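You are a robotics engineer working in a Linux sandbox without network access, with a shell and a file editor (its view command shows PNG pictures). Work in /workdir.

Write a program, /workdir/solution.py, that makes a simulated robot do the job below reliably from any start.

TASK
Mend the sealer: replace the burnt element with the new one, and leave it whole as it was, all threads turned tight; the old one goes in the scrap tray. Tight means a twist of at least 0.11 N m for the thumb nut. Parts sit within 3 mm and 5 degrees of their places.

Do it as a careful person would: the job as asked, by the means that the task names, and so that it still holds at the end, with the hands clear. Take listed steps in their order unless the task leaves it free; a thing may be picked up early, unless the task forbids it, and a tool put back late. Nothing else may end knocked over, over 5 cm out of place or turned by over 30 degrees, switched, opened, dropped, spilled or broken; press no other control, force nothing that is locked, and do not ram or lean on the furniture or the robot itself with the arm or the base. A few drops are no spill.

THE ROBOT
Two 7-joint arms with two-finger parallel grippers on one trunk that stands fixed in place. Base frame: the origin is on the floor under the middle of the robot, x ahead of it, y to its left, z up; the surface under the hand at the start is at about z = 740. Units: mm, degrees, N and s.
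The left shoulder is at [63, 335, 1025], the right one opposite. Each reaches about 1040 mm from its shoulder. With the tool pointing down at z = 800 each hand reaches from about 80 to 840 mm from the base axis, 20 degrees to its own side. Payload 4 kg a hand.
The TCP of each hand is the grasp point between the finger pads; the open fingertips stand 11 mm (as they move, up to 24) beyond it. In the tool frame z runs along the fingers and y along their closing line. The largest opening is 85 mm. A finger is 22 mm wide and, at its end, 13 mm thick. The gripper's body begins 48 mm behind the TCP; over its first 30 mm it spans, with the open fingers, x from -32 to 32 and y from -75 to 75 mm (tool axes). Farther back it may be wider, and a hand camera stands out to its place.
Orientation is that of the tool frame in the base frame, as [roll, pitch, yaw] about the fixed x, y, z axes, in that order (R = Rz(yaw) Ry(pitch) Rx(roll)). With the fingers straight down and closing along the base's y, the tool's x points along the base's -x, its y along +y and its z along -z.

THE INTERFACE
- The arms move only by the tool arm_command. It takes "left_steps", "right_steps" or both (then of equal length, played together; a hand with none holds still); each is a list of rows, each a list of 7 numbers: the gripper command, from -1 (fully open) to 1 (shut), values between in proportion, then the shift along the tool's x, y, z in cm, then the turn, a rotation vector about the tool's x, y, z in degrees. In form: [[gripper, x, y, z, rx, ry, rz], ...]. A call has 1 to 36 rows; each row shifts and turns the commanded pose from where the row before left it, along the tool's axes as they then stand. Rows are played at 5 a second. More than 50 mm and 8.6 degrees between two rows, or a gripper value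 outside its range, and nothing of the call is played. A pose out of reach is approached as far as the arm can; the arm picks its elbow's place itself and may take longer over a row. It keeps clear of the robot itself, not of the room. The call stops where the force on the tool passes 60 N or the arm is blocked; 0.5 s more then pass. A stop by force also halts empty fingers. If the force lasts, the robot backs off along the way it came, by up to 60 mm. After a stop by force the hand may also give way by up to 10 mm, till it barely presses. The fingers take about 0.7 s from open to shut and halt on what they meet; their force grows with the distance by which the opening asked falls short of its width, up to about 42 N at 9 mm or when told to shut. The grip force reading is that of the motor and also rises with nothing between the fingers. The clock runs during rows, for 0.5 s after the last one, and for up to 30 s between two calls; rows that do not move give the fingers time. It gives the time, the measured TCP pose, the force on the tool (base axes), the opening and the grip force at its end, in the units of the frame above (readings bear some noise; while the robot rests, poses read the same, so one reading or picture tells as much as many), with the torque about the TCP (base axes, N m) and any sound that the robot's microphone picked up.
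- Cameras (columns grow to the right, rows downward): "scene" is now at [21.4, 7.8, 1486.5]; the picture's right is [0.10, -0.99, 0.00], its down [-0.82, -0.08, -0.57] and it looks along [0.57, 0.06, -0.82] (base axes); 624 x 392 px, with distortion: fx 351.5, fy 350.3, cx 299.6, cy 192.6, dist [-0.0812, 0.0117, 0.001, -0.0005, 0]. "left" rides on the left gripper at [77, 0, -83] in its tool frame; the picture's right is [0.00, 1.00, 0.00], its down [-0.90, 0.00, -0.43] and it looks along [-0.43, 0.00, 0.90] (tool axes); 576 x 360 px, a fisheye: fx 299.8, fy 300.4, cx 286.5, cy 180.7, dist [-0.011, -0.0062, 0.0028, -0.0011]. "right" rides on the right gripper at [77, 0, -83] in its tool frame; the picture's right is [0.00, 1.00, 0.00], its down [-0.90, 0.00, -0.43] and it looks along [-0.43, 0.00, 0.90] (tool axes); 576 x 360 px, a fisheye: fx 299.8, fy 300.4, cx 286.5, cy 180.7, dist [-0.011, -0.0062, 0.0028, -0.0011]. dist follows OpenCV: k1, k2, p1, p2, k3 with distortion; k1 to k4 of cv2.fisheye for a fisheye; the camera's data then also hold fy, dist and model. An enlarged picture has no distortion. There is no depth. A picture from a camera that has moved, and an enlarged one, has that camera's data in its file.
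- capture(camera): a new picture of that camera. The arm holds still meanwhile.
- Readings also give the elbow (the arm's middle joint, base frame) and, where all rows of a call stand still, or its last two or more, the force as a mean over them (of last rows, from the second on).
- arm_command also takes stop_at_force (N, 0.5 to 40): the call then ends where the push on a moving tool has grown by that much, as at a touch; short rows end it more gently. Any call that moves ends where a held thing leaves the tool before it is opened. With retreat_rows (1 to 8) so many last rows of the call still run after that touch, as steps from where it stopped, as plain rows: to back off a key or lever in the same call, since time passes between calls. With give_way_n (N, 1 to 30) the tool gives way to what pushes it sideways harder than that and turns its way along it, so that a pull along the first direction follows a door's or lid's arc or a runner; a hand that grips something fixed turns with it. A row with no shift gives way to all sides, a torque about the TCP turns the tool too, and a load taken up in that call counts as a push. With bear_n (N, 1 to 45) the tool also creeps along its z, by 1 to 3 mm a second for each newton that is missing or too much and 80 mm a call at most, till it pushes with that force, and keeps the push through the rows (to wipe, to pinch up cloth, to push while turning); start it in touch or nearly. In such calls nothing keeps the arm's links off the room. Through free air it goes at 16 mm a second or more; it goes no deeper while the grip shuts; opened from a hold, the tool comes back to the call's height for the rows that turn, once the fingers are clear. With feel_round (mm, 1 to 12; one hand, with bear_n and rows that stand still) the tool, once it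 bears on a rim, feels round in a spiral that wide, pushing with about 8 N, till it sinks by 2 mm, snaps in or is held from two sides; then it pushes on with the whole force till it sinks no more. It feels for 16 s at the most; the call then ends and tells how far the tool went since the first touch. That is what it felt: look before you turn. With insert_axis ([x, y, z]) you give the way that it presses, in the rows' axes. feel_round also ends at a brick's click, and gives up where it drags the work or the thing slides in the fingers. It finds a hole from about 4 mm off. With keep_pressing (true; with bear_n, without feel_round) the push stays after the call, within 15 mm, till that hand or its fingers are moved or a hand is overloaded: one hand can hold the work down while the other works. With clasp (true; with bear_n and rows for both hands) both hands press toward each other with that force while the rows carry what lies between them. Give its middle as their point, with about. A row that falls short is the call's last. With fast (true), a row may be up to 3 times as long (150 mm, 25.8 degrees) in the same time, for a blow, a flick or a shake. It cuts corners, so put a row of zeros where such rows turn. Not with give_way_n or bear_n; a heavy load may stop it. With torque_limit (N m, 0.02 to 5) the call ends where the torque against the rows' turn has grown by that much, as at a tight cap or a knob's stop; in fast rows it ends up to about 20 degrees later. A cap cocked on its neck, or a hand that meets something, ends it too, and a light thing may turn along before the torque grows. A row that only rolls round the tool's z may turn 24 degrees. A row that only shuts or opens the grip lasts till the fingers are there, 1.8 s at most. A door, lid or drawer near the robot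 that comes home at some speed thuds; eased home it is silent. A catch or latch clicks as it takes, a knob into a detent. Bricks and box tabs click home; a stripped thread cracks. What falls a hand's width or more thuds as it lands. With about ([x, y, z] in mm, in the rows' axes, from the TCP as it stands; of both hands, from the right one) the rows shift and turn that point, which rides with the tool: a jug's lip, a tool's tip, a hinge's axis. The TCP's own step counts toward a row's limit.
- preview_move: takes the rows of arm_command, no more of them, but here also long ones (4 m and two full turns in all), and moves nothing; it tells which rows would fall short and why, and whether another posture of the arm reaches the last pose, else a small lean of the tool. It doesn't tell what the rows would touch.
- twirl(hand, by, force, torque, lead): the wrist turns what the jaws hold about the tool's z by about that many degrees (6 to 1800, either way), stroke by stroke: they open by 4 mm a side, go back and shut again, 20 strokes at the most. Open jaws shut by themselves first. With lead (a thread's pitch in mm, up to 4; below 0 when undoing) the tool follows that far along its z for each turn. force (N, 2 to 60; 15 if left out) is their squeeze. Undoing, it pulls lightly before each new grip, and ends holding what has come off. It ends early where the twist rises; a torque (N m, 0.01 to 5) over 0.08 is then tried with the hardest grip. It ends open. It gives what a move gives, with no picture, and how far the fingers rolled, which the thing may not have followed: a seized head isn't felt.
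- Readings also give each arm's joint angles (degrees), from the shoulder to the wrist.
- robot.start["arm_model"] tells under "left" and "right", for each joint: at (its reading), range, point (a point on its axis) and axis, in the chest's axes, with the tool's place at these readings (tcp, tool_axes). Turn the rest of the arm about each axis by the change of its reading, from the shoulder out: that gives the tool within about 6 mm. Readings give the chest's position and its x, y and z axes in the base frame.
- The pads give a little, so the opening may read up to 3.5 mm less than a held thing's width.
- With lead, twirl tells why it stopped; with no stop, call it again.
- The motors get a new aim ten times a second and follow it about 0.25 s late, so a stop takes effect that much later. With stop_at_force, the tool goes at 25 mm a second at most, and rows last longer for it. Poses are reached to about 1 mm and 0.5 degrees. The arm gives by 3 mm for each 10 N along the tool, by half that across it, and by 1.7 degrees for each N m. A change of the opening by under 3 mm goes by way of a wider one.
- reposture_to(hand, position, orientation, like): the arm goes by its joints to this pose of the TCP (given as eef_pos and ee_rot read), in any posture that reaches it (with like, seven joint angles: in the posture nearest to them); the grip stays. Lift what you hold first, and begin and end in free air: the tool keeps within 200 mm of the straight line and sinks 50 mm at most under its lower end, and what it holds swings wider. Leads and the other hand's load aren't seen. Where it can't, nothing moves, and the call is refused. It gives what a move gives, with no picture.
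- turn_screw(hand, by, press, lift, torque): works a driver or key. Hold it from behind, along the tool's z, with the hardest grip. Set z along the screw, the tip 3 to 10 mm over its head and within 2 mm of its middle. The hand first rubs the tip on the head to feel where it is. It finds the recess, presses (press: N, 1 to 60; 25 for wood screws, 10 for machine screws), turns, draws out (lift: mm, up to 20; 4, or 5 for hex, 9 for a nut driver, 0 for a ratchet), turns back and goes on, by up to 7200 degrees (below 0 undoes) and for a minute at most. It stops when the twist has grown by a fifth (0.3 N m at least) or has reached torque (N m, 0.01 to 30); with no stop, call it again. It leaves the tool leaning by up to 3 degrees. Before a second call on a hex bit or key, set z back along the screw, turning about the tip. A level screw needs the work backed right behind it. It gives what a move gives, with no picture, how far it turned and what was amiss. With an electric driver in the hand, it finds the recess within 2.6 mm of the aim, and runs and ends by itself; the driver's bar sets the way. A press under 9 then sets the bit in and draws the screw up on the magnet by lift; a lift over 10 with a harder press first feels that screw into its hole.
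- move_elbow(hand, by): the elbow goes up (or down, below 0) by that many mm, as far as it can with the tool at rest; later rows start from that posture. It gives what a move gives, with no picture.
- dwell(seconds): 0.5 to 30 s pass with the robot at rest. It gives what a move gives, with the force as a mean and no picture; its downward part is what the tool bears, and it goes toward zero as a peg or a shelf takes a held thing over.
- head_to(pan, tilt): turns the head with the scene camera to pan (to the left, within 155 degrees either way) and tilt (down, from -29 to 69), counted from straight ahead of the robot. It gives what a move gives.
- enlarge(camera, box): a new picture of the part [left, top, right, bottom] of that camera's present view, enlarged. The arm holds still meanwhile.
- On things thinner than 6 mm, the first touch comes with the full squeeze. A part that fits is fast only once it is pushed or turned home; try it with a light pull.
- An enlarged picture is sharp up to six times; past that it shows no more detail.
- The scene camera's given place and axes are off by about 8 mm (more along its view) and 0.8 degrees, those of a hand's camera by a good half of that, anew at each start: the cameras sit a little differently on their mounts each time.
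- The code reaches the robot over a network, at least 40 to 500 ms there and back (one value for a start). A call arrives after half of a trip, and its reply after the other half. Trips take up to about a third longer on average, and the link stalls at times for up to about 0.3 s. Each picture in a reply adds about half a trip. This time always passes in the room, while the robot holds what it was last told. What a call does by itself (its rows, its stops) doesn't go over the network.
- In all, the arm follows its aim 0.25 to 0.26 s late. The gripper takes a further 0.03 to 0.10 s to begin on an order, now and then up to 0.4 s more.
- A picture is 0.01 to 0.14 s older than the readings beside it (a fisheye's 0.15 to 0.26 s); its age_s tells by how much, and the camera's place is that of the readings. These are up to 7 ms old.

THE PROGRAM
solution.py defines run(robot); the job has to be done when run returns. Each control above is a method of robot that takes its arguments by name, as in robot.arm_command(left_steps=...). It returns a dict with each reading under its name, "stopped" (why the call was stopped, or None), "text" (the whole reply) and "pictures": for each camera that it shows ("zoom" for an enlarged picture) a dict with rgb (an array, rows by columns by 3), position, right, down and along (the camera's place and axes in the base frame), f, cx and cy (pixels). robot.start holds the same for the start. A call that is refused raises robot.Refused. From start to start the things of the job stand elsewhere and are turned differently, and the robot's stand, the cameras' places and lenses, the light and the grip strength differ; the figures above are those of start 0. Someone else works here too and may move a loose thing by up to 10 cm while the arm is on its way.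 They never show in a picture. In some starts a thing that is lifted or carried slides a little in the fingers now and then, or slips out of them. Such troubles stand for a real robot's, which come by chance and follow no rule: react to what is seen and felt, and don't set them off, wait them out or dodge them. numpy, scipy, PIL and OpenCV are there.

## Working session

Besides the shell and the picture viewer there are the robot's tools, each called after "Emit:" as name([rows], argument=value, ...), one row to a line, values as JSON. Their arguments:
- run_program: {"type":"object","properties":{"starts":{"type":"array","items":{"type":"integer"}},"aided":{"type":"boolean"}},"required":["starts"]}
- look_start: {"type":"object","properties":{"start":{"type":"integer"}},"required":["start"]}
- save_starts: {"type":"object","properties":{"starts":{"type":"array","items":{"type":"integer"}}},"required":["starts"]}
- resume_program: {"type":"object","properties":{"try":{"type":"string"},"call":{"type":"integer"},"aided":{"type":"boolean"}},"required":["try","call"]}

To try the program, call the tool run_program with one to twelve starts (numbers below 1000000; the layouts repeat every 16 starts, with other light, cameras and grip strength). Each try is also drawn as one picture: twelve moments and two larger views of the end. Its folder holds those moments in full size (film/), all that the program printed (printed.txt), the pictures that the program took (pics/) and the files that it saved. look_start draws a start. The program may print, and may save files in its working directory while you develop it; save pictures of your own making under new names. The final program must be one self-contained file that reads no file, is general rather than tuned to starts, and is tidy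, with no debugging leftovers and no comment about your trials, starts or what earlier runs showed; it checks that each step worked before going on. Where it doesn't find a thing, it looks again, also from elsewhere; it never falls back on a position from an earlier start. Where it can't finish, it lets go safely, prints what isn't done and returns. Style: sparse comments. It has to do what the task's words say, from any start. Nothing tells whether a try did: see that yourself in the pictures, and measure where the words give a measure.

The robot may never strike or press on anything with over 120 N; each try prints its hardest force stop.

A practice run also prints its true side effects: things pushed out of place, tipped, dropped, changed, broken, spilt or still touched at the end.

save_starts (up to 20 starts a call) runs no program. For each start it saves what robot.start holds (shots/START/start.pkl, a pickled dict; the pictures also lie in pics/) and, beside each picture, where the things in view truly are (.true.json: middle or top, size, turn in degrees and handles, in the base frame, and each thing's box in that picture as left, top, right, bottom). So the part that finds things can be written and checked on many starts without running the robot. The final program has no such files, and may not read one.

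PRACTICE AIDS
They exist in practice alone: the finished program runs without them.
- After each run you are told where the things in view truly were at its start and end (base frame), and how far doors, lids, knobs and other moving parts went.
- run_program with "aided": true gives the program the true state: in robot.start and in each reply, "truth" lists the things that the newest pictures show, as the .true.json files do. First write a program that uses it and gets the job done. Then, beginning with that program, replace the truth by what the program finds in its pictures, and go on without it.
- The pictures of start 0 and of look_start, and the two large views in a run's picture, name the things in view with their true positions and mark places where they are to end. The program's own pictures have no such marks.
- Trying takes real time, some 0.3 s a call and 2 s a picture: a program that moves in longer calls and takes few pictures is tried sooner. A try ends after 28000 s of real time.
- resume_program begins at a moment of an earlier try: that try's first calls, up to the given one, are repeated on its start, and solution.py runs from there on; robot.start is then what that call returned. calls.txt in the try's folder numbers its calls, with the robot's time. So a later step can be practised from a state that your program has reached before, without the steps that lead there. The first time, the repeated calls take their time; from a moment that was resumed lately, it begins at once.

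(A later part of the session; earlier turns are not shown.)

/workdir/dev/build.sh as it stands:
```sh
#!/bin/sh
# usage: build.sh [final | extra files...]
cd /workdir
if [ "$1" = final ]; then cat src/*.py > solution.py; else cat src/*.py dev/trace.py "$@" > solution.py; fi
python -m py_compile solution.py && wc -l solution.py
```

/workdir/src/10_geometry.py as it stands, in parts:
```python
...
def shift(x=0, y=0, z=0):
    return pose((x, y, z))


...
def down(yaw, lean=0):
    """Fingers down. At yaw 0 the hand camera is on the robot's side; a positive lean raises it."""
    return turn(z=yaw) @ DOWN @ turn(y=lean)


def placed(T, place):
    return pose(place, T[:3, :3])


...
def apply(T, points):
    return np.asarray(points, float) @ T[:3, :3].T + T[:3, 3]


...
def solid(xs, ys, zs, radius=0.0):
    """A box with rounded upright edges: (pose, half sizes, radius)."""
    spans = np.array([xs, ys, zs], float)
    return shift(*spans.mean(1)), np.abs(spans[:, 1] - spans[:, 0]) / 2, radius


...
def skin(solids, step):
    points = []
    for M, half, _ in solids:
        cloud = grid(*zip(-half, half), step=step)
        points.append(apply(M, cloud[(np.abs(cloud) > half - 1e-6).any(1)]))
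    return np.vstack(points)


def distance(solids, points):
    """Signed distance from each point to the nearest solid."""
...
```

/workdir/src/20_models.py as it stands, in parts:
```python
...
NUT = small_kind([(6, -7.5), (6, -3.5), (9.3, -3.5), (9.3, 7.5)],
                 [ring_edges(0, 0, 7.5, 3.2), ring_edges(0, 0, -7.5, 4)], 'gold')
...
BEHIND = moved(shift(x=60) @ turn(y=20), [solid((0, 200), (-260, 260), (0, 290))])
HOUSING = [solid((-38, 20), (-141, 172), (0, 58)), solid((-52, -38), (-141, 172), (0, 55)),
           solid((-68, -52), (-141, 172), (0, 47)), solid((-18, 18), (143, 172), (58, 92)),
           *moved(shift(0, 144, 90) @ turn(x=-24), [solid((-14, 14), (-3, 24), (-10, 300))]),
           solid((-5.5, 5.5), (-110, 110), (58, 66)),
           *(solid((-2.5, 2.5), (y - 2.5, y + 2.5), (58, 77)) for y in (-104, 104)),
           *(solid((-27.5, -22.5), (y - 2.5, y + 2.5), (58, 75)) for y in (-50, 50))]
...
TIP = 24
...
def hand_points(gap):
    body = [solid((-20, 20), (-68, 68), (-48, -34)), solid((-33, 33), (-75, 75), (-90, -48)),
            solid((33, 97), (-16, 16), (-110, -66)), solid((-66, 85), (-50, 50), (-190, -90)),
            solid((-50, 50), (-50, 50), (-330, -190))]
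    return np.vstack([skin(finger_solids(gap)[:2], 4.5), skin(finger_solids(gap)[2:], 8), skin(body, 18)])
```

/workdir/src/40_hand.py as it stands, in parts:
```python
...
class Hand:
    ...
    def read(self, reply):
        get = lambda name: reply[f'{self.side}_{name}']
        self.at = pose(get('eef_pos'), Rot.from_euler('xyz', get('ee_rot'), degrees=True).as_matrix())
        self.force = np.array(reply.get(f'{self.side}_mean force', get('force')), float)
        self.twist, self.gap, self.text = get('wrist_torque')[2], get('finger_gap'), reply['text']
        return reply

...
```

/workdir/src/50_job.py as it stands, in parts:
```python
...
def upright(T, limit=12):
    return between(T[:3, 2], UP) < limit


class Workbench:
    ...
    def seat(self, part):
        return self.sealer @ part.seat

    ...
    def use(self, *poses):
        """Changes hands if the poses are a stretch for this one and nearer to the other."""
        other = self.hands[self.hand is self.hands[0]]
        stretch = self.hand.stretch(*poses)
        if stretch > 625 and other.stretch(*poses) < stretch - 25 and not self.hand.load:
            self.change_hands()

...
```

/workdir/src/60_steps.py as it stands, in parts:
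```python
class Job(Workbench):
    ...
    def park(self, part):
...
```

```bash
cd /workdir; cat src/60_steps.py; cat dev/trace.py
```

```text
class Job(Workbench):
    HOVER = 38
    TIGHT, FIRM = 0.22, 0.15  # N m: the twist aimed for, and the least accepted where the fingers slip first
    PITCH = 0.8

    # ---- taking hold

    def grasps(self, part, usual=False):
        """Tool poses that hold the part; `usual` keeps to those from which it can be fitted."""
        kind, T = part.kind, part.pose
        back = shift(z=kind.depth - TIP)
        if kind.small:
            lying = abs(T[2, 2]) < 0.7
            return [placed(down(yaw, lean), T[:3, 3]) @ back for lean in ((0,) if usual else (0, 15, -15))
                    for yaw in self.yaws(heading(T[:3, 2]) if lying else None)]
        level = shift(*T[:3, 3]) @ turn(z=heading(T[:3, 1])) @ turn(y=between(T[:3, 1], UP) - 90)
        across = T[:3, 0] if abs(T[2, 0]) < abs(T[2, 2]) else T[:3, 2]
        level = swung(level, level[:3, 1], across * np.sign(across @ level[:3, 1]))
        ends = sorted((0, 180), key=lambda a: between((level @ down(a))[:3, 0], -self.sealer[:3, 1]))
        first = 0 if kind is COVER else 26
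        return [level @ down(a) @ shift(x=x) @ back for x in ((first,) if usual else (first, -20, 50, -50)) for a in ends]

    def tipping_grasps(self, T):
        """Leaning grasps from which a quarter turn brings a nut's or clip's top end up."""
        yaws = [heading(-T[:3, 2])] if abs(T[2, 2]) < 0.7 else self.yaws()
        place = T[:3, 3] + 1.5 * T[:3, 2] * [1, 1, 0]
        place[2] = max(place[2], self.sealer[2, 3] + 8.3)
        return [placed(down(yaw, -35), place) @ shift(z=-TIP) for yaw in yaws]

    def pick(self, part, grasps, anyhow=True):
        """Shuts the fingers on the part by the first grasp that has room. False if none has."""
        for strict, spare in ((True, 16), (False, 16), (False, 7))[:3 if anyhow else 1]:
            opening = round(part.kind.width + spare)
            for grasp in grasps:
                hover = grasp @ shift(z=-self.HOVER)
                if all(self.clear(grasp @ shift(z=-d), opening + 6 * strict, part, strict) for d in (0, 12, 25)) \
                        and self.travel(hover, opening, [grasp], strict):
                    self.seize(part, grasp)
                    return True
        return False

    def seize(self, part, grasp):
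        hand, kind = self.hand, part.kind
        part.sure = part.fast = False
        view = hand.look(around(part.pose, kind, 8))
        seen, quality = match_edges([view], kind, part.pose, (2, 2, 0, 0, 0, 0 if kind.small else 1), np.eye(4),
                                    self.obstacles(part), (2.5, 1.2, 0.7, 0.4))
        if quality < 0.25 or apart(seen, part.pose) > 4 or not shows_colour([view], kind, seen):
            raise Retry(f'the {part.name} is not where it was')
        grasp, part.pose = seen @ inv(part.pose) @ grasp, seen
        hand.settle(grasp @ shift(z=-22), tolerance=1)
        deepest = grasp @ shift(z=5.5 * (kind in (OLD, NEW)))
        if hand.move(deepest, step=4, stop_at_force=4):
            depth = (inv(grasp) @ hand.at)[2, 3]
            if depth < -1.5:
                raise Retry(f'the fingers met something near the {part.name}')
            deepest = grasp @ shift(z=depth - 1)
        hand.settle(deepest, step=4, tolerance=0.6)
        hand.move(0, None)
        if hand.gap < 1.5:
            raise Retry(f'the fingers missed the {part.name}')
        hand.grip = inv(hand.at) @ part.pose
        hand.grip[1, 3] = 0

    def lift(self, part):
        hand = self.hand
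        hand.load = part
        if hand.move(raised(hand.aim, 22), step=4, stop_at_force=25):
            hand.load = None
            raise Retry(f'the {part.name} is stuck')

    def check_grip(self):
        """Looks at the held part. A long one's grip is measured anew; a small one that slid has to be set down."""
        hand, kind = self.hand, self.hand.load.kind
        T = hand.at @ hand.grip
        points = around(T, kind, 5)
        view = hand.look(points[apply(inv(hand.at), points)[:, 0] > -25])
        if kind.small:
            across = hand.at @ turn(y=-37)
            fits = [match_edges([view], kind, shift(*across[:3, 0] * d) @ T, (2, 0, 0, 0, 0, 0), across, reaches=(1, 0.6, 0.4))
                    for d in np.arange(-6, 6.1, 1.5)]
            slide = lambda fit: norm(fit[0][:3, 3] - T[:3, 3])
            if slide(max(fits, key=lambda fit: fit[1] - 0.02 * slide(fit))) > 1.5 + 0.5 * self.attempt:
                raise Retry(f'the {hand.load.name} slid in the fingers')
            return
        starts = [T, match_colours([view], kind, T, (0, 6, 3, 6, 0, 0))[0]]
        starts += [T @ shift(y=y) @ turn(x=a) for y in (-4, 0, 4) for a in (-5, 0, 5) if y or a]
        fits = [match_edges([view], kind, start, (3, 0.3, 3, 2, 3, 0.2), hand.at) for start in starts]
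        T, quality = max(fits, key=lambda fit: fit[1])
        if quality < 0.3:
            raise Retry(f'the {hand.load.name} sits badly in the fingers')
        hand.grip = inv(hand.at) @ T

    # ---- letting go

    def let_go(self):
        hand = self.hand
        if hand.load:
            hand.load.pose, hand.load = hand.at @ hand.grip, None
        hand.move(hand.gap + 12, None, hand.aim @ shift(z=-30), step=10)

    def lower(self, goal):
        """Sets the held part down by touch."""
        hand = self.hand
        hand.move(raised(goal, 16), step=12)
        hand.move(raised(goal, -7), step=2.5, stop_at_force=3)
        if hand.at[2, 3] > goal[2, 3] + 13:
            raise Retry(f'something is in the way under the {hand.load.name}')
        self.let_go()

    def put_down(self, attitude=None):
        """Sets the held part on bare table, resting in the given attitude or the one nearest to its own."""
        hand, part = self.hand, self.hand.load
        kind, S = part.kind, self.sealer
        rest = placed(levelled(hand.at @ hand.grip if attitude is None else attitude, kind), (0, 0, 0))
        height = -apply(rest, kind.outline)[:, 2].min()
        spots = np.c_[grid((-330, 20), (-400, 400), step=10), np.full(36 * 81, height)]
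        home = (-50, -265) if kind is COVER else (-108, part.seat[1, 3])
        spots = apply(S, spots[np.argsort(norm(spots[:, :2] - home - (0, 25 * self.attempt), axis=1))])
        if kind.small:
            now = heading((rest @ inv(hand.grip))[:3, 1]) - 90
            turns = [yaw - now for yaw in self.yaws()[:4]]
        else:
            turns = sorted((heading(S[:3, a]) - heading(rest[:3, 1]) + b for a in (1, 0) for b in (0, 180)),
                           key=lambda a: abs((a + 180) % 360 - 180))
        tipping = kind.small and not upright(rest)
        for need in (34, 24):
            budget = 12
            for spot in spots[self.room_at(spots) > need]:
                for T in (shift(*spot) @ turn(z=a) @ rest for a in turns):
                    goal = T @ inv(hand.grip)
                    if budget and (self.room_at(apply(T, kind.outline)) > need - 16).all() \
                            and distance(self.obstacles(strict=True)[1:], apply(T, kind.outline)).min() > need - 16 \
                            and self.clear(raised(goal, 7), round(kind.width + 20), part):
                        then = [g for g in self.tipping_grasps(T) if self.clear(g, 40, part)][:1] if tipping else []
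                        if tipping and not then:
                            continue
                        if self.travel(raised(goal, 36), then=[goal] + then):
                            return self.lower(goal)
                        budget -= 1
        raise Retry(f'no room to set the {part.name} down')

    # ---- threads

    def stroke(self, nut):
        """The two ends of the widest turn that the hand can make on the nut's stud, loosening from first to last."""
        place, base = self.seat(nut)[:3, 3], heading(self.sealer[:3, 0])
        for span in (90, 66, 42):
            for middle in (90, 102, 78, 270, 114, 66, 258, 282):
                poses = [placed(down(base + middle + a), place) @ shift(z=NUT.depth - TIP)
                         for a in np.linspace(-span / 2, span / 2, 5)]
                if all(self.clear(T, 28, nut) for T in poses):
                    return poses[0], poses[-1], span
        raise Retry('no room to turn the nut')

    def held_by_thread(self):
        return self.hand.force[2] < -2.5

    def unscrew(self, nut):
        hand = self.hand
        first, last, span = self.stroke(nut)
        rise = nut.pose[2, 3] - self.seat(nut)[2, 3]
        if not self.pick(nut, [raised(first, rise)]):
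            raise Retry('no way to the nut')
        first, back = hand.aim, []
        for _ in range(3200 // span):
            last = raised(first @ turn(z=-span), self.PITCH * span / 360)
            hand.move(*back, last, raised(last, 3), None, None)
            if not self.held_by_thread():
                hand.move(raised(last, 6), None, None)
                if not self.held_by_thread():
                    return
            first = last @ turn(z=span)
            back = [last, None, 28, first, 0]
        raise Retry('the nut does not come off')

    def start_thread(self, span):
        """Presses the held nut on its stud and turns it until a light pull shows that it has caught."""
        hand = self.hand
        for _ in range(3):
            hand.move(*[None] * 5, bear_n=8, feel_round=3)
            start, pressed = hand.at, raised(hand.aim, -1)
            hand.move(pressed, pressed @ turn(z=span), raised(start @ turn(z=span), 3), None, None)
            if self.held_by_thread():
                hand.move(start @ turn(z=span))
                return
            hand.move(raised(start, 3))
        raise Retry('the nut does not catch the thread')

    def wring(self, start, span):
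        """Turns the nut slowly with the hardest grip; the greatest twist that it held."""
        hand, best = self.hand, 0
        hand.move(0, None)
        for angle in range(6, span + 1, 6):
            hand.move(start @ turn(z=angle), None, None)
            if hand.twist > self.FIRM:
                readings = []
                for _ in range(3):
                    hand.rest()
                    readings.append(hand.twist)
                best = max(best, np.mean(readings))
                if best > self.TIGHT:
                    break
        return best

    def tighten(self, start, span):
        """Runs the nut down with a light grip, which slips before it can do harm, and then wrings it tight."""
        hand, resists, firm = self.hand, True, 0
        for stroke in range(4000 // span):
            if resists:
                hand.move(28, None, start)
                hand.settle(start, step=4)
                start = hand.aim
            else:
                hand.move(None, 28, start)
            if resists and stroke:
                twist = self.wring(start, span)
                firm += twist > self.FIRM
                if twist > self.TIGHT or firm == 3:
                    return
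                resists = firm > 0 or stroke * span > 2300
            else:
                hand.move(15.5)
                resists = hand.move(start @ turn(z=span), torque_limit=0.08) or stroke * span > 2300
        raise Retry('the nut does not come tight')

    # ---- steps: each looks at how things stand, does what is missing, and checks the result

    def parked(self, part):
        low = apply(part.pose, part.kind.outline)[:, 2].min() - self.sealer[2, 3]
        return upright(part.pose, 6) and low < 2.8

    def move_aside(self, part):
        """Takes the part to bare table; a fallen nut or clip is turned towards upright on the way."""
        self.use(part.pose)
        self.survey()
        attitude = None
        if part.kind is NUT and self.on_post(part):
            self.unscrew(part)
        elif part.kind.small and part.pose[2, 2] < 0.7 and self.pick(part, self.tipping_grasps(part.pose), False):
            attitude = self.hand.at @ turn(y=90) @ self.hand.grip
        elif not self.pick(part, self.grasps(part)):
            raise Retry(f'no way to take hold of the {part.name}')
        self.lift(part)
        self.put_down(attitude)
        self.locate(part)

    def park(self, part):
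        self.locate(part)
        for _ in range(4):
            if self.parked(part):
                return
            if not part.kind.small and part.pose[2, 2] < -0.5:
                raise GiveUp(f'the {part.name} lies upside down')
            self.move_aside(part)
        raise Retry(f'the {part.name} does not stand on the table')

    def fetch(self, part, yaws=None):
        """Carries the part to just above its seat. Returns the part's pose there."""
        hand, seat = self.hand, self.seat(part)
        if not upright(part.pose, 20):
            self.park(part)
        self.use(part.pose, seat)
        hand, seat = self.hand, self.seat(part)
        if not self.pick(part, self.grasps(part, usual=True)):
            self.move_aside(part)
            raise Retry(f'the {part.name} had to be moved first')
        self.lift(part)
        if part.kind.small:
            hand.grip = shift(*hand.grip[:3, 3]) @ DOWN
            goals = [placed(turn(z=yaw), seat[:3, 3]) for yaw in (yaws or self.yaws)()]
        else:
            goals = sorted((seat, seat @ turn(z=180))[:1 + (part.kind is NEW)],
                           key=lambda T: between(T[:3, 1], part.pose[:3, 1]))
        for goal in goals:
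            tool = goal @ inv(hand.grip)
            if self.clear(tool, round(part.kind.width + 12)) and self.travel(raised(tool, 21), then=[tool]):
                self.check_grip()
                return goal
        raise Retry(f'no way to bring the {part.name} to its place')

    def in_tray(self, part):
        x, y, z = np.abs(apply(inv(self.tray.pose) @ part.pose, part.kind.outline)).max(0)
        return x < 44 and y < 134 and z < 14

    def scrap(self, part):
        self.locate(part)
        self.survey()
        if self.tray.pose is None and not any(self.tray.pose is not None or self.note_tray(
                sightings(view, TRAY, moved(self.sealer, [TABLE]), 12)) for view in self.lookouts(self.sealer)):
            raise Retry('the scrap tray was not found')
        if self.in_tray(part):
            return
        self.use(part.pose, self.tray.pose)
        hand = self.hand
        if not self.pick(part, self.grasps(part)):
            raise Retry(f'no way to take hold of the {part.name}')
        self.lift(part)

        def goals():
            rest = levelled(hand.at @ hand.grip, OLD)
            skew = (heading(self.tray.pose[:3, 1]) - heading(rest[:3, 1]) + 90) % 180 - 90
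            return [placed(turn(z=skew + a) @ rest, self.tray.pose[:3, 3] - 6 * UP) @ inv(hand.grip) for a in (0, 180)]

        for _ in range(3):
            if not any(self.travel(raised(goal, 75), then=[goal]) for goal in goals()):
                break
            before = self.tray.pose
            if not self.note_tray([match_colours([hand.look()], TRAY, before, (25, 25, 0, 0, 0, 8))]):
                self.survey()
            elif apart(before, self.tray.pose) < 15:
                self.check_grip()
                hand.move(raised(goals()[0], 45), step=15)
                self.lower(goals()[0])
                self.locate(part)
                if self.in_tray(part):
                    return
                break
        raise Retry(f'the {part.name} is not in the tray')

    def lay_on(self, part):
        """Puts the element over its studs or the cover over its pins."""
        self.locate(part)
        if self.seated(part):
            return
        goal, hand = self.fetch(part), self.hand
        for x, y in ((0, 0), (0, 0), (1.3, 0), (-1.3, 0), (0, 1.3), (0, -1.3)):
            tool = goal @ shift(x, y) @ inv(hand.grip)
            hand.settle(raised(tool, 19))
            hand.move(raised(tool, -3), step=1.2, stop_at_force=4)
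            if hand.at[2, 3] < tool[2, 3] + 3.5:
                self.let_go()
                self.locate(part)
                break
            hand.move(raised(tool, 21), None, step=4)
            self.check_grip()
        if hand.load or not self.seated(part):
            raise Retry(f'the {part.name} is not seated')

    def screw_on(self, nut):
        self.locate(nut)
        if self.on_post(nut):
            self.use(nut.pose)
            _, start, span = self.stroke(nut)
            if not self.pick(nut, [raised(start, nut.pose[2, 3] - self.seat(nut)[2, 3])]):
                raise Retry('no way to the nut')
            self.hand.load = nut
        else:
            goal = self.fetch(nut, lambda: [self.hand.split(self.stroke(nut)[1])[3]])
            _, start, span = self.stroke(nut)
            tool = goal @ inv(self.hand.grip)
            self.hand.settle(raised(tool, 15))
            self.hand.move(raised(tool, -2), step=1.2, stop_at_force=3)
        self.start_thread(span)
        self.hand.load, nut.pose = None, self.seat(nut)
        self.tighten(raised(start, 0.8), span)
        self.let_go()
        self.locate(nut)
        if not self.seated(nut):
            raise Retry('the nut is not down on the element')

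    def press_on(self, clip):
        self.locate(clip)
        if self.on_post(clip):
            self.use(clip.pose)
            if not self.pick(clip, self.grasps(clip, usual=True)):
                raise Retry('no way to the clip')
            self.hand.load = clip
            tool = raised(self.hand.aim, self.seat(clip)[2, 3] - clip.pose[2, 3])
        else:
            tool = self.fetch(clip) @ inv(self.hand.grip)
            self.hand.settle(raised(tool, 18))
        hand = self.hand
        hand.move(raised(tool, -6), step=1.2, stop_at_force=12)
        if 'snap' not in hand.text:
            hand.move(*[None] * 5, bear_n=18, feel_round=2)
        if hand.at[2, 3] > tool[2, 3] + 4:
            raise Retry('the clip does not go on its pin')
        self.let_go()
        self.locate(clip)
        if not self.seated(clip):
            raise Retry('the clip is not home')

    def check_whole(self):
        self.use(self.sealer)
        for yaw in self.yaws():
            if self.travel(vantage(apply(self.sealer, (-12, 0, 70)), yaw, (-5, 0, 125)), 85):
                view = self.hand.look(apply(self.sealer, grid((-60, 30), (-130, 130), (60, 90), step=90)))
                if match_edges([view], SEALER, self.sealer, (1, 1, 1, 0, 0, 0.3))[1] > 0.35:
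                    return
        raise Retry('the sealer does not look whole')

    # ---- the whole

    def recover(self):
        """Gets the hand empty and clear after a step went wrong."""
        hand = self.hand
        for _ in range(3):
            try:
                if hand.load:
                    hand.move(raised(hand.at, 22), step=4, stop_at_force=20)
                    self.put_down()
                elif hand.gap > 1.5 and hand.opening < hand.gap - 1.5:
                    self.let_go()
                else:
                    hand.move(raised(hand.at, 20), step=8)
                return
            except Retry:
                self.attempt += 1
        if hand.load:
            hand.move(raised(hand.aim, -150), step=5, stop_at_force=3)
            self.let_go()

    def persist(self, step, *parts):
        for attempt in range(8):
            self.attempt = attempt
            try:
                return step(*parts)
            except Retry as trouble:
                reason = str(trouble)
                self.recover()
        raise GiveUp(reason)

    def prepare(self):
        self.persist(self.find_sealer)
        self.persist(self.calibrate)
        self.persist(self.change_hands)
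        self.persist(self.calibrate)
        self.persist(self.locate, self.new)

    def withdraw(self):
        try:
            if self.sealer is not None:
                self.overlook()
            self.retire(self.hand)
        except Retry as trouble:
            print('The hand could not be drawn back:', trouble)

    def mend(self):
        right_first = lambda text, step, pair: [(text, step, part) for part in pair]
        steps = [('find the sealer and the new element', self.prepare),
                 *right_first('take off a clip', self.park, self.clips[::-1]),
                 ('take off the cover', self.park, self.cover),
                 *right_first('take off a nut', self.park, self.nuts),
                 ('put the burnt element in the tray', self.scrap, self.old),
                 ('lay in the new element', self.lay_on, self.new),
                 *right_first('tighten a nut', self.screw_on, self.nuts[::-1]),
                 ('put on the cover', self.lay_on, self.cover),
                 *right_first('press on a clip', self.press_on, self.clips),
                 ('check the sealer', self.check_whole)]
        for k, (_, *step) in enumerate(steps):
            try:
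                self.persist(*step)
            except GiveUp as trouble:
                print(f'Stopped: {trouble}. Not done: {"; ".join(text for text, *_ in steps[k:])}.')
                break
        else:
            print('The sealer is mended.')
        self.withdraw()


def run(robot):
    Job(robot).mend()


# ---- development tracing (not part of the final program)
import pickle, time, traceback
_log = open('log.txt', 'w'); _state = dict(n=0, t=0, depth=0, truth=None)
np.set_printoptions(precision=1, suppress=True, linewidth=200)
def _say(*a): print('%6.1f' % _state['t'], ' ' * _state['depth'], *a, file=_log, flush=True)
def _fmt(a):
    J = _state.get('job')
    if isinstance(a, Part): return a.name.split()[-1] + ('' if a.seat is None or not a.kind.small else '%+d' % a.seat[1, 3])
    if isinstance(a, np.ndarray) and a.shape == (4, 4):
        T = inv(J.sealer) @ a if J and J.sealer is not None else a
        return '<%.1f %.1f %.1f y%.1f z%.1f@%.0f>' % (*T[:3, 3], heading(T[:3, 1]) - 90, between(T[:3, 2], UP), heading(T[:3, 2]))
    if isinstance(a, tuple): return '(' + ' '.join(_fmt(x) for x in a) + ')'
    if isinstance(a, (float, np.floating)): return '%.2f' % a
    return str(a) if isinstance(a, (int, bool, str, type(None), np.bool_)) else '.'
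def _wrap(owner, name, enter=True):
    f = getattr(owner, name) if owner else globals()[name]
    def g(*a, **k):
        args = ' '.join(_fmt(x) for x in a[1 if owner else 0:])
        if enter: _say(name, args, _state['job'].hand.side[0].upper())
        _state['depth'] += 1
        try: r = f(*a, **k)
        except (Retry, GiveUp) as e:
            if not getattr(e, 'said', 0): e.said = 1; _say('!!', name, e); print('%.0f' % _state['t'], name, e)
            raise
        finally: _state['depth'] -= 1
        if r is not None or not enter: _say(name, '' if enter else args, '->', _fmt(r))
        return r
    if owner: setattr(owner, name, g)
    else: globals()[name] = g
for _n in 'find_sealer calibrate change_hands survey inspect seize lift check_grip let_go lower put_down unscrew start_thread wring tighten move_aside park fetch scrap lay_on screw_on press_on check_whole recover withdraw'.split(): _wrap(Job, _n)
_wrap(Job, 'stroke', False)
_me = match_edges
def match_edges(views, kind, T, freedom, *a, **k):
    r = _me(views, kind, T, freedom, *a, **k)
    if _state.get('fits') is not None: _state['fits'].append(r)
    else: _say('fit', _fmt(r), k.get('mount_freedom') and np.r_[views[0].mount[:3, 3], Rot.from_matrix(views[0].mount[:3, :3]).as_rotvec(degrees=True)] if 'mount_freedom' in k else '')
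    return r
def _collect(f, name):
    def g(*a, **k):
        _state['fits'] = []
        if name == 'recognise': pickle.dump(dict(views=[v.n for v in a[0]], kind=[n for n in 'NUT CLIP OLD NEW COVER'.split() if globals()[n] is a[1]][0], guess=a[2], others=a[3], S=_state['job'].sealer, truth=_state['truth']), open('r%03d.pkl' % a[0][0].n, 'wb'))
        else: h = a[0].hand; before = h.grip; pickle.dump(dict(grip=h.grip, kind=[n for n in 'NUT CLIP OLD NEW COVER'.split() if globals()[n] is h.load.kind][0]), open('g%03d.pkl' % (_state['n'] + 1), 'wb'))
        try: return f(*a, **k)
        finally:
            F, _state['fits'] = _state['fits'], None
            if name == 'recognise':
                b = max(F[:-1], key=lambda x: x[1]); o = [x[1] for x in F[:-1] if between(x[0][:3, 2], b[0][:3, 2]) > 60]
                _say('v%d best' % a[0][0].n, _fmt(b), 'flat %.2f other %.2f' % (F[-1][1], max(o, default=0)), _truth(b[0]))
            elif F:
                b = max(F, key=lambda x: x[1]); d = inv(h.at) @ b[0] @ inv(before)
                _say('v%d grip' % _state['n'], (inv(h.at) @ b[0])[:3, 3] - before[:3, 3], Rot.from_matrix(d[:3, :3]).as_rotvec(degrees=True), 'q %.2f' % b[1], _truth(b[0]))
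    return g
recognise = _collect(recognise, 'recognise'); Job.check_grip = _collect(Job.check_grip, 'grip')
def _truth(T):
    c = [t for t in _state['truth'] or [] if 'centre' in t]
    if not c: return ''
    t = min(c, key=lambda t: norm(t['centre'] - T[:3, 3])); return 'true %s %s tilt %s' % (t['name'].split()[-1], t['centre'] - T[:3, 3], t['tilt'])
_vi = View.__init__
def _view(self, picture, tool, gap, mount, tint=None):
    _vi(self, picture, tool, gap, mount, tint); _state['n'] += 1; self.n = _state['n']
    pickle.dump(dict(pic=dict(picture, rgb=cv2.imencode('.png', picture['rgb'])[1]), tool=tool, gap=gap, mount=mount, tint=self.tint, truth=_state['truth']), open('v%03d.pkl' % self.n, 'wb'))
View.__init__ = _view
_rd = Hand.read
def _read(self, reply):
    _state['t'] = reply['t']
    if reply.get('pictures') and 'truth' in reply: _state['truth'] = reply['truth']
    r = _rd(self, reply)
    extra = [l[:90] for l in self.text.split('\n') if l.startswith(('heard', 'stopped', 'right hand', 'left hand'))]
    if extra: _say('~', _fmt(self.at), self.force, 'tz %.2f gap %.1f' % (self.twist, self.gap), extra)
    return r
Hand.read = _read
_re = Hand.reaches
def _reaches(self, way):
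    r = _re(self, way)
    if not r: _say('unreachable', _fmt(way[-1]))
    return r
Hand.reaches = _reaches
def run(robot):
    _state['job'] = job = Job(robot)
    try: MAIN(job)
    except Exception: _say(traceback.format_exc()); raise
MAIN = Job.mend
```

```bash
cd /workdir; cat tmp/t1.py; ls runs | tail -30; cat shots/5/pics/*scene*.true.json | head -80
```

```text
import glob,pickle,time
for f in sorted(glob.glob('/workdir/src/*.py')): exec(open(f).read())
class R: pass
r=R(); r.start=pickle.load(open('/workdir/shots/5/start.pkl','rb')); print([k for k in r.start])
t=time.time(); J=Job(r); print(time.time()-t,len(hand_points(30)))
for C in ((634,40),(484,-60),(634,-110),(584,90)):
  for h in J.hands:
    J.hand=h; h.sealer=shift(*C,740); J.assume_seated()
    c=[[round(h.split(g)[3])%360 for g in J.grasps(p) if J.clear(g,38,p)][:4] for p in J.clips+[J.cover]]
    for p in J.clips+[J.cover]: p.pose=None
    out=[]
    for n in J.nuts:
        try: a,b,s=J.stroke(n); out.append((round(h.split(a)[3])%360,s))
        except Retry as e: out.append(e)
    print(C,h.side,c,out)
t=time.time(); J.hand.aim=J.sealer@placed(down(0),(-205,0,320)); w=next(J.routes(J.sealer@placed(down(135),(0,104,134)),34,True)); print(time.time()-t,[(inv(J.sealer)@T)[:3,3] for T in w])
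002_start0
003_start0
004_start0
005_start0
006_start0
007_start2
007_start7
008_start0
008_start1
008_start12
008_start14
008_start3
008_start4
008_start6
008_start9
009_start15
009_start2
010_start5
010_start8
{"time_s": 0.0, "things": [{"name": "new element", "centre": [435.0, 225.0, 756.0], "size": [226.0, 14.0, 4.0], "yaw": -90.0, "tilt": 0, "foot_top_z": [754.0, 758.0], "box": [198, 219, 291, 241]}, {"name": "element cover", "centre": [622.0, 40.0, 805.0], "size": [156.0, 46.0, 15.0], "yaw": -90.0, "tilt": 0, "foot_top_z": [798.0, 813.0], "box": [302, 155, 367, 182]}, {"name": "thumb nut", "centre": [634.0, 144.0, 818.0], "size": [19.0, 19.0, 15.0], "yaw": -90.0, "tilt": 0, "foot_top_z": [810.0, 825.0], "box": [290, 151, 298, 160]}, {"name": "cover clip", "centre": [609.0, 90.0, 810.0], "size": [16.0, 16.0, 18.0], "yaw": -90.0, "tilt": 0, "foot_top_z": [801.0, 819.0], "box": [311, 163, 317, 173]}, {"name": "thumb nut", "centre": [634.0, -64.0, 818.0], "size": [19.0, 19.0, 15.0], "yaw": -90.0, "tilt": 0, "foot_top_z": [810.0, 825.0], "box": [373, 164, 382, 172]}, {"name": "cover clip", "centre": [609.0, -10.0, 810.0], "size": [16.0, 16.0, 18.0], "yaw": -90.0, "tilt": 0, "foot_top_z": [801.0, 819.0], "box": [351, 170, 358, 179]}, {"name": "burnt element", "centre": [634.0, 40.0, 808.0], "size": [226.0, 14.0, 4.0], "yaw": -90.0, "tilt": 0, "foot_top_z": [806.0, 810.0], "box": [290, 156, 381, 174]}, {"name": "scrap tray", "top": [435.0, -105.0, 744.0], "size": [264.0, 84.0], "yaw": -90.0}, {"name": "scrap tray", "centre": [435.0, -105.0, 752.0], "size": [270.0, 90.0, 25.0], "yaw": -90.0, "tilt": 0, "foot_top_z": [740.0, 765.0], "box": [323, 226, 448, 284]}, {"name": "chopstick bundle", "centre": [524.0, -358.0, 752.0], "size": [26.0, 25.0, 240.0], "yaw": -89.0, "tilt":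 90, "foot_top_z": [740.0, 765.0], "box": [478, 196, 509, 289]}]}
```

```bash
cd /workdir; cat > tmp/t2.py <<'E'
import glob,pickle,time
for f in sorted(glob.glob('/workdir/src/*.py')): exec(open(f).read())
P=hand_points(28)
for yaw in range(30,160,10):
    T=placed(down(yaw),(0,104,77.5))@shift(z=NUT.depth-TIP)
    pts=apply(T,P)
    d=np.array([distance([s],pts) for s in HOUSING+BEHIND])
    k,i=np.unravel_index(d.argmin(),d.shape)
    print(yaw,round(d.min(),1),k,P[i].round(),pts[i].round(), 'noB',round(d[:-1].min(),1))
E
python tmp/t2.py; ls runs/008_start0 runs/008_start0/film; grep -n "nut" -i runs/008_start0/printed.txt | head
```

```text
30 -5.6 4 [-33.  58. -48.] [ -1. 171. 144.] noB -5.6
40 -1.8 4 [-33.  58. -48.] [-12. 170. 144.] noB -1.8
50 -2.9 4 [-66.  50. -90.] [  4. 187. 186.] noB -2.9
60 -2.4 4 [-66.  50. -90.] [-10. 186. 186.] noB -2.4
70 5.6 4 [-66.  33. -90.] [ -9. 177. 186.] noB 5.6
80 8.9 5 [ 11. -14.  24.] [12. 91. 72.] noB 8.9
90 10.5 5 [  7. -14.  24.] [14. 97. 72.] noB 10.5
100 8.9 5 [11. 14. 24.] [-12.  91.  72.] noB 8.9
110 5.6 4 [-66. -33. -90.] [  9. 177. 186.] noB 5.6
120 -2.4 4 [-66. -50. -90.] [ 10. 186. 186.] noB -2.4
130 -2.9 4 [-66. -50. -90.] [ -4. 187. 186.] noB -2.9
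140 -1.8 4 [-33. -58. -48.] [ 12. 170. 144.] noB -1.8
150 -5.6 4 [-33. -58. -48.] [  1. 171. 144.] noB -5.6
runs/008_start0:
calls.txt
film
film.png
pics
printed.txt
solution.py
v001_over.pkl
v002_cal0.pkl
v003_cal1.pkl
v004_cal2.pkl
v005_cal3.pkl
v006_cal4.pkl
v007_clip_on.pkl
v008_grip_clip.pkl
v009_held_clip.pkl
v010_held_clip.pkl
v011_clip_table.pkl
v012_clip_on.pkl
v013_grip_clip.pkl
v014_held_clip.pkl
v015_held_clip.pkl
v016_clip_table.pkl
v017_cover_on.pkl
v018_grip_cover.pkl
v019_held_cover.pkl
v020_held_cover.pkl
v021_over2.pkl
v022_nut_on.pkl
v023_grip_nut.pkl
v024_held_nut.pkl
v025_held_nut.pkl
v026_nut_table.pkl
v027_nut_on.pkl
v028_grip_nut.pkl
v029_held_nut.pkl
v030_held_nut.pkl
v031_nut_table.pkl
v032_old_on.pkl
v033_grip_old.pkl
v034_held_old.pkl
v035_totray.pkl
v036_held_elem.pkl
v037_over3.pkl
v038_bare.pkl
v039_new0.pkl
v040_new1.pkl
v041_grip_new.pkl
v042_held_new.pkl
v043_place_new.pkl
v044_place_new_raw.pkl
v045_seated_new.pkl
v046_new_on.pkl
v047_nut_table.pkl
v048_grip_nut.pkl
v049_lost.pkl

runs/008_start0/film:
00_0s.png
01_20s.png
02_44s.png
03_73s.png
04_97s.png
05_130s.png
06_176s.png
07_224s.png
08_277s.png
09_368s.png
10_456s.png
11_532s.png
5:down nut t 268.5 [ 474.3 -119.5  766. ] [-179.7, 0.0, -44.9] F [ 0.1 -0.7 -0.3] Tz 0.02 gap 17.7 gf 42.0 j7 -69.8 ['stopped in row 6 (right hand): the force on the tool changed']
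7:down nut t 431.6 [474.4  61.  766.4] [180.0, 0.0, -44.9] F [-0.3  0.3  0.1] Tz -0.01 gap 17.5 gf 42.2 j7 -97.0 ['stopped in row 8 (right hand): the force on the tool changed']
15:{'name': 'thumb nut', 'centre': [475.0, -121.0, 747.0], 'size': [19.0, 19.0, 15.0], 'yaw': -67.0, 'tilt': 0, 'foot_top_z': [740.0, 755.0]}
19:thumb nut [-110.   72.  747.] -70.0 0
21:thumb nut [ -93. -111.  747.] -67.0 0
```

View /workdir/runs/008_start0/film/09_368s.png

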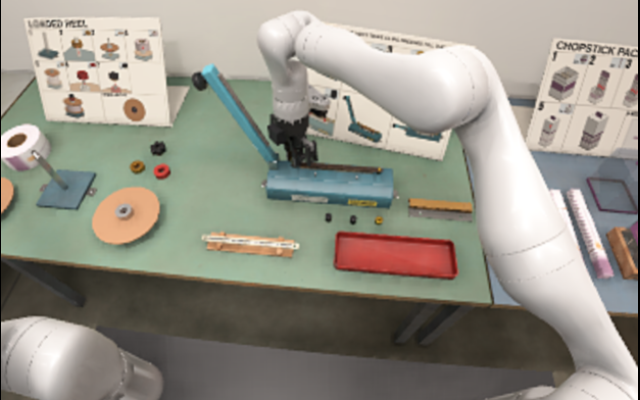

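```bash
cd /workdir; python - <<'E'
import re
p='src/20_models.py'; s=open(p).read()
old=s[s.index("    body = [solid((-20, 20), (-68, 68)"):s.index("    return np.vstack([skin(finger_solids")]
new='''    body = [solid((-20, 20), (-68, 68), (-48, -34)), solid((-20, 20), (-75, 75), (-90, -48)),
            solid((-33, 33), (-45, 45), (-90, -48)), solid((33, 97), (-16, 16), (-110, -66)),
            solid((-55, 85), (-44, 44), (-190, -90)), solid((-48, 48), (-48, 48), (-330, -190))]
'''
s=s.replace(old,new); open(p,'w').write(s)
p='src/60_steps.py'; s=open(p).read()
s=s.replace("right_first","each")
s=s.replace("""        hand, seat = self.hand, self.seat(part)
        if not upright(part.pose, 20):
            self.park(part)
        self.use(part.pose, seat)
""","""        if not upright(part.pose, 20):
            self.park(part)
        self.use(part.pose, self.seat(part))
""")
open(p,'w').write(s)
E
python tmp/t2.py; python tmp/t1.py; dev/build.sh
```

```text
30 -5.4 4 [-20.  48. -14.] [ -7. 156. 110.] noB -5.4
40 1.2 4 [-20.  41. -14.] [-11. 148. 110.] noB 1.2
50 5.6 4 [-14.  35.   4.] [-18. 137.  92.] noB 5.6
60 6.3 5 [ 11. -14.  24.] [ 7. 87. 72.] noB 6.3
70 7.3 5 [ 11. -14.  24.] [ 9. 89. 72.] noB 7.3
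80 8.9 5 [ 11. -14.  24.] [12. 91. 72.] noB 8.9
90 10.5 5 [  7. -14.  24.] [14. 97. 72.] noB 10.5
100 8.9 5 [11. 14. 24.] [-12.  91.  72.] noB 8.9
110 7.3 5 [11. 14. 24.] [-9. 89. 72.] noB 7.3
120 6.3 5 [11. 14. 24.] [-7. 87. 72.] noB 6.3
130 5.6 4 [-14. -35.   4.] [ 18. 137.  92.] noB 5.6
140 1.2 4 [-20. -41. -14.] [ 11. 148. 110.] noB 1.2
150 -5.4 4 [-20. -48. -14.] [  7. 156. 110.] noB -5.4
['stopped', 'text', 't', 'left_eef_pos', 'left_ee_rot', 'left_force', 'left_wrist_torque', 'left_finger_gap', 'left_grip_force', 'left_joint angles', 'left_elbow', 'right_eef_pos', 'right_ee_rot', 'right_force', 'right_wrist_torque', 'right_finger_gap', 'right_grip_force', 'right_joint angles', 'right_elbow', 'chest position', 'chest axes', 'head pan, tilt', 'pictures', 'arm_model']
0.47431302070617676 1438
(634, 40) right [[0, 180, 0, 180], [0, 180, 0, 180], [90, 270, 90, 270]] [(45, 90), (57, 66)]
(634, 40) left [[0, 180, 0, 180], [0, 180, 0, 180], [90, 270, 90, 270]] [(45, 90), (45, 90)]
(484, -60) right [[0, 180, 0, 180], [0, 180, 0, 180], [90, 270, 90, 270]] [(45, 90), (69, 66)]
(484, -60) left [[0, 180, 0, 180], [0, 180, 0, 180], [90, 270, 90, 270]] [(45, 90), (45, 90)]
(634, -110) right [[0, 180, 0, 180], [0, 180, 0, 180], [90, 270, 90, 270]] [(45, 90), (57, 66)]
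(634, -110) left [[0, 180, 0, 180], [0, 180, 0, 180], [90, 270, 90, 270]] [(45, 90), (45, 90)]
(584, 90) right [[0, 180, 0, 180], [0, 180, 0, 180], [90, 270, 90, 270]] [(57, 90), (69, 66)]
(584, 90) left [[0, 180, 0, 180], [0, 180, 0, 180], [90, 270, 90, 270]] [(45, 90), (45, 90)]
0.09298515319824219 [array([-205.,    0.,  320.]), array([  0., 104., 134.])]
1479 solution.py
```

Emit:
run_program(starts=[5,0,7,13], aided=true)

```text
start 5: the program crashed; ended at 7 s after 3 calls; force stops 0; side effects: none; picture: runs/011_start5/film.png
truly, at the start (base frame, mm): new element middle [435.0, 225.0, 756.0], turned -90.0 degrees; element cover middle [622.0, 40.0, 805.0], turned -90.0 degrees; thumb nut middle [634.0, 144.0, 818.0], turned -90.0 degrees; cover clip middle [609.0, 90.0, 810.0], turned -90.0 degrees; thumb nut middle [634.0, -64.0, 818.0], turned -90.0 degrees; cover clip middle [609.0, -10.0, 810.0], turned -90.0 degrees; burnt element middle [634.0, 40.0, 808.0], turned -90.0 degrees; scrap tray top [435.0, -105.0, 744.0], turned -90.0 degrees; scrap tray middle [435.0, -105.0, 752.0], turned -90.0 degrees; chopstick bundle middle [524.0, -358.0, 752.0], turned -89.0 degrees
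truly, at the end (base frame, mm): new element middle [435.0, 225.0, 756.0], turned -90.0 degrees; element cover middle [622.0, 40.0, 805.0], turned -90.0 degrees; thumb nut middle [634.0, 144.0, 818.0], turned -90.0 degrees; cover clip middle [609.0, 90.0, 810.0], turned -90.0 degrees; thumb nut middle [634.0, -64.0, 818.0], turned -90.0 degrees; cover clip middle [609.0, -10.0, 810.0], turned -90.0 degrees; burnt element middle [634.0, 40.0, 808.0], turned -90.0 degrees; scrap tray top [435.0, -105.0, 744.0], turned -90.0 degrees; scrap tray middle [435.0, -105.0, 752.0], turned -90.0 degrees
Traceback (most recent call last):
  File "solution.py", line 1477, in run
    try: MAIN(job)
         ~~~~^^^^^
  File "solution.py", line 1385, in mend
    self.persist(*step)
    ~~~~~~~~~~~~^^^^^^^
  File "solution.py", line 1350, in persist
    return step(*parts)
  File "solution.py", line 1357, in prepare
    self.persist(self.find_sealer)
    ~~~~~~~~~~~~^^^^^^^^^^^^^^^^^^
  File "solution.py", line 1350, in persist
    return step(*parts)
  File "solution.py", line 1418, in g
    try: r = f(*a, **k)
             ~^^^^^^^^^
  File "solution.py", line 792, in find_sealer
    for T, score in sightings(self.hand.look(), SEALER, ground, 72)[:1]:
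                              ~~~~~~~~~~~~~~^^
  File "solution.py", line 623, in look
    picture = self.read(self.robot.capture(camera=self.side))['pictures'][self.side]
              ~~~~~~~~~^^^^^^^^^^^^^^^^^^^^^^^^^^^^^^^^^^^^^^
  File "solution.py", line 1462, in _read
    _state['t'] = reply['t']
                  ~~~~~^^^^^
KeyError: 't'

start 0: the program crashed; ended at 7 s after 3 calls; force stops 0; side effects: none; picture: runs/011_start0/film.png
truly, at the start (base frame, mm): new element middle [385.0, 175.0, 756.0], turned -90.0 degrees; element cover middle [572.0, -10.0, 805.0], turned -90.0 degrees; thumb nut middle [584.0, 94.0, 818.0], turned -90.0 degrees; cover clip middle [559.0, 40.0, 810.0], turned -90.0 degrees; thumb nut middle [584.0, -114.0, 818.0], turned -90.0 degrees; cover clip middle [559.0, -60.0, 810.0], turned -90.0 degrees; burnt element middle [584.0, -10.0, 808.0], turned -90.0 degrees; scrap tray top [385.0, -155.0, 744.0], turned -90.0 degrees; scrap tray middle [385.0, -155.0, 752.0], turned -90.0 degrees
truly, at the end (base frame, mm): new element middle [385.0, 175.0, 756.0], turned -90.0 degrees; element cover middle [572.0, -10.0, 805.0], turned -90.0 degrees; thumb nut middle [584.0, 94.0, 818.0], turned -90.0 degrees; cover clip middle [559.0, 40.0, 810.0], turned -90.0 degrees; thumb nut middle [584.0, -114.0, 818.0], turned -90.0 degrees; cover clip middle [559.0, -60.0, 810.0], turned -90.0 degrees; burnt element middle [584.0, -10.0, 808.0], turned -90.0 degrees; scrap tray top [385.0, -155.0, 744.0], turned -90.0 degrees; scrap tray middle [385.0, -155.0, 752.0], turned -90.0 degrees; hardboard flange middle [425.0, 490.0, 761.0], turned -90.0 degrees
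Traceback (most recent call last):
  File "solution.py", line 1477, in run
    try: MAIN(job)
         ~~~~^^^^^
  File "solution.py", line 1385, in mend
    self.persist(*step)
    ~~~~~~~~~~~~^^^^^^^
  File "solution.py", line 1350, in persist
    return step(*parts)
  File "solution.py", line 1357, in prepare
    self.persist(self.find_sealer)
    ~~~~~~~~~~~~^^^^^^^^^^^^^^^^^^
  File "solution.py", line 1350, in persist
    return step(*parts)
  File "solution.py", line 1418, in g
    try: r = f(*a, **k)
             ~^^^^^^^^^
  File "solution.py", line 792, in find_sealer
    for T, score in sightings(self.hand.look(), SEALER, ground, 72)[:1]:
                              ~~~~~~~~~~~~~~^^
  File "solution.py", line 623, in look
    picture = self.read(self.robot.capture(camera=self.side))['pictures'][self.side]
              ~~~~~~~~~^^^^^^^^^^^^^^^^^^^^^^^^^^^^^^^^^^^^^^
  File "solution.py", line 1462, in _read
    _state['t'] = reply['t']
                  ~~~~~^^^^^
KeyError: 't'

start 7: the program crashed; ended at 7 s after 3 calls; force stops 0; side effects: none; picture: runs/011_start7/film.png
truly, at the start (base frame, mm): new element middle [435.0, 125.0, 756.0], turned -90.0 degrees; element cover middle [622.0, -60.0, 805.0], turned -90.0 degrees; thumb nut middle [634.0, 44.0, 818.0], turned -90.0 degrees; cover clip middle [609.0, -10.0, 810.0], turned -90.0 degrees; thumb nut middle [634.0, -164.0, 818.0], turned -90.0 degrees; cover clip middle [609.0, -110.0, 810.0], turned -90.0 degrees; burnt element middle [634.0, -60.0, 808.0], turned -90.0 degrees; scrap tray top [435.0, -205.0, 744.0], turned -90.0 degrees
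truly, at the end (base frame, mm): new element middle [435.0, 125.0, 756.0], turned -90.0 degrees; element cover middle [622.0, -60.0, 805.0], turned -90.0 degrees; thumb nut middle [634.0, 44.0, 818.0], turned -90.0 degrees; cover clip middle [609.0, -10.0, 810.0], turned -90.0 degrees; thumb nut middle [634.0, -164.0, 818.0], turned -90.0 degrees; cover clip middle [609.0, -110.0, 810.0], turned -90.0 degrees; burnt element middle [634.0, -60.0, 808.0], turned -90.0 degrees; scrap tray top [435.0, -205.0, 744.0], turned -90.0 degrees; scrap tray middle [435.0, -205.0, 752.0], turned -90.0 degrees
Traceback (most recent call last):
  File "solution.py", line 1477, in run
    try: MAIN(job)
         ~~~~^^^^^
  File "solution.py", line 1385, in mend
    self.persist(*step)
    ~~~~~~~~~~~~^^^^^^^
  File "solution.py", line 1350, in persist
    return step(*parts)
  File "solution.py", line 1357, in prepare
    self.persist(self.find_sealer)
    ~~~~~~~~~~~~^^^^^^^^^^^^^^^^^^
  File "solution.py", line 1350, in persist
    return step(*parts)
  File "solution.py", line 1418, in g
    try: r = f(*a, **k)
             ~^^^^^^^^^
  File "solution.py", line 792, in find_sealer
    for T, score in sightings(self.hand.look(), SEALER, ground, 72)[:1]:
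                              ~~~~~~~~~~~~~~^^
  File "solution.py", line 623, in look
    picture = self.read(self.robot.capture(camera=self.side))['pictures'][self.side]
              ~~~~~~~~~^^^^^^^^^^^^^^^^^^^^^^^^^^^^^^^^^^^^^^
  File "solution.py", line 1462, in _read
    _state['t'] = reply['t']
                  ~~~~~^^^^^
KeyError: 't'

start 13: the program crashed; ended at 7 s after 3 calls; force stops 0; side effects: none; picture: runs/011_start13/film.png
truly, at the start (base frame, mm): new element middle [435.0, 125.0, 756.0], turned -90.0 degrees; element cover middle [622.0, -60.0, 805.0], turned -90.0 degrees; thumb nut middle [634.0, 44.0, 818.0], turned -90.0 degrees; cover clip middle [609.0, -10.0, 810.0], turned -90.0 degrees; thumb nut middle [634.0, -164.0, 818.0], turned -90.0 degrees; cover clip middle [609.0, -110.0, 810.0], turned -90.0 degrees; burnt element middle [634.0, -60.0, 808.0], turned -90.0 degrees; scrap tray top [435.0, -205.0, 744.0], turned -90.0 degrees
truly, at the end (base frame, mm): new element middle [435.0, 125.0, 756.0], turned -90.0 degrees; element cover middle [622.0, -60.0, 805.0], turned -90.0 degrees; thumb nut middle [634.0, 44.0, 818.0], turned -90.0 degrees; cover clip middle [609.0, -10.0, 810.0], turned -90.0 degrees; thumb nut middle [634.0, -164.0, 818.0], turned -90.0 degrees; cover clip middle [609.0, -110.0, 810.0], turned -90.0 degrees; burnt element middle [634.0, -60.0, 808.0], turned -90.0 degrees; scrap tray top [435.0, -205.0, 744.0], turned -90.0 degrees; scrap tray middle [435.0, -205.0, 752.0], turned -90.0 degrees
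Traceback (most recent call last):
  File "solution.py", line 1477, in run
    try: MAIN(job)
         ~~~~^^^^^
  File "solution.py", line 1385, in mend
    self.persist(*step)
    ~~~~~~~~~~~~^^^^^^^
  File "solution.py", line 1350, in persist
    return step(*parts)
  File "solution.py", line 1357, in prepare
    self.persist(self.find_sealer)
    ~~~~~~~~~~~~^^^^^^^^^^^^^^^^^^
  File "solution.py", line 1350, in persist
    return step(*parts)
  File "solution.py", line 1418, in g
    try: r = f(*a, **k)
             ~^^^^^^^^^
  File "solution.py", line 792, in find_sealer
    for T, score in sightings(self.hand.look(), SEALER, ground, 72)[:1]:
                              ~~~~~~~~~~~~~~^^
  File "solution.py", line 623, in look
    picture = self.read(self.robot.capture(camera=self.side))['pictures'][self.side]
              ~~~~~~~~~^^^^^^^^^^^^^^^^^^^^^^^^^^^^^^^^^^^^^^
  File "solution.py", line 1462, in _read
    _state['t'] = reply['t']
                  ~~~~~^^^^^
KeyError: 't'
```

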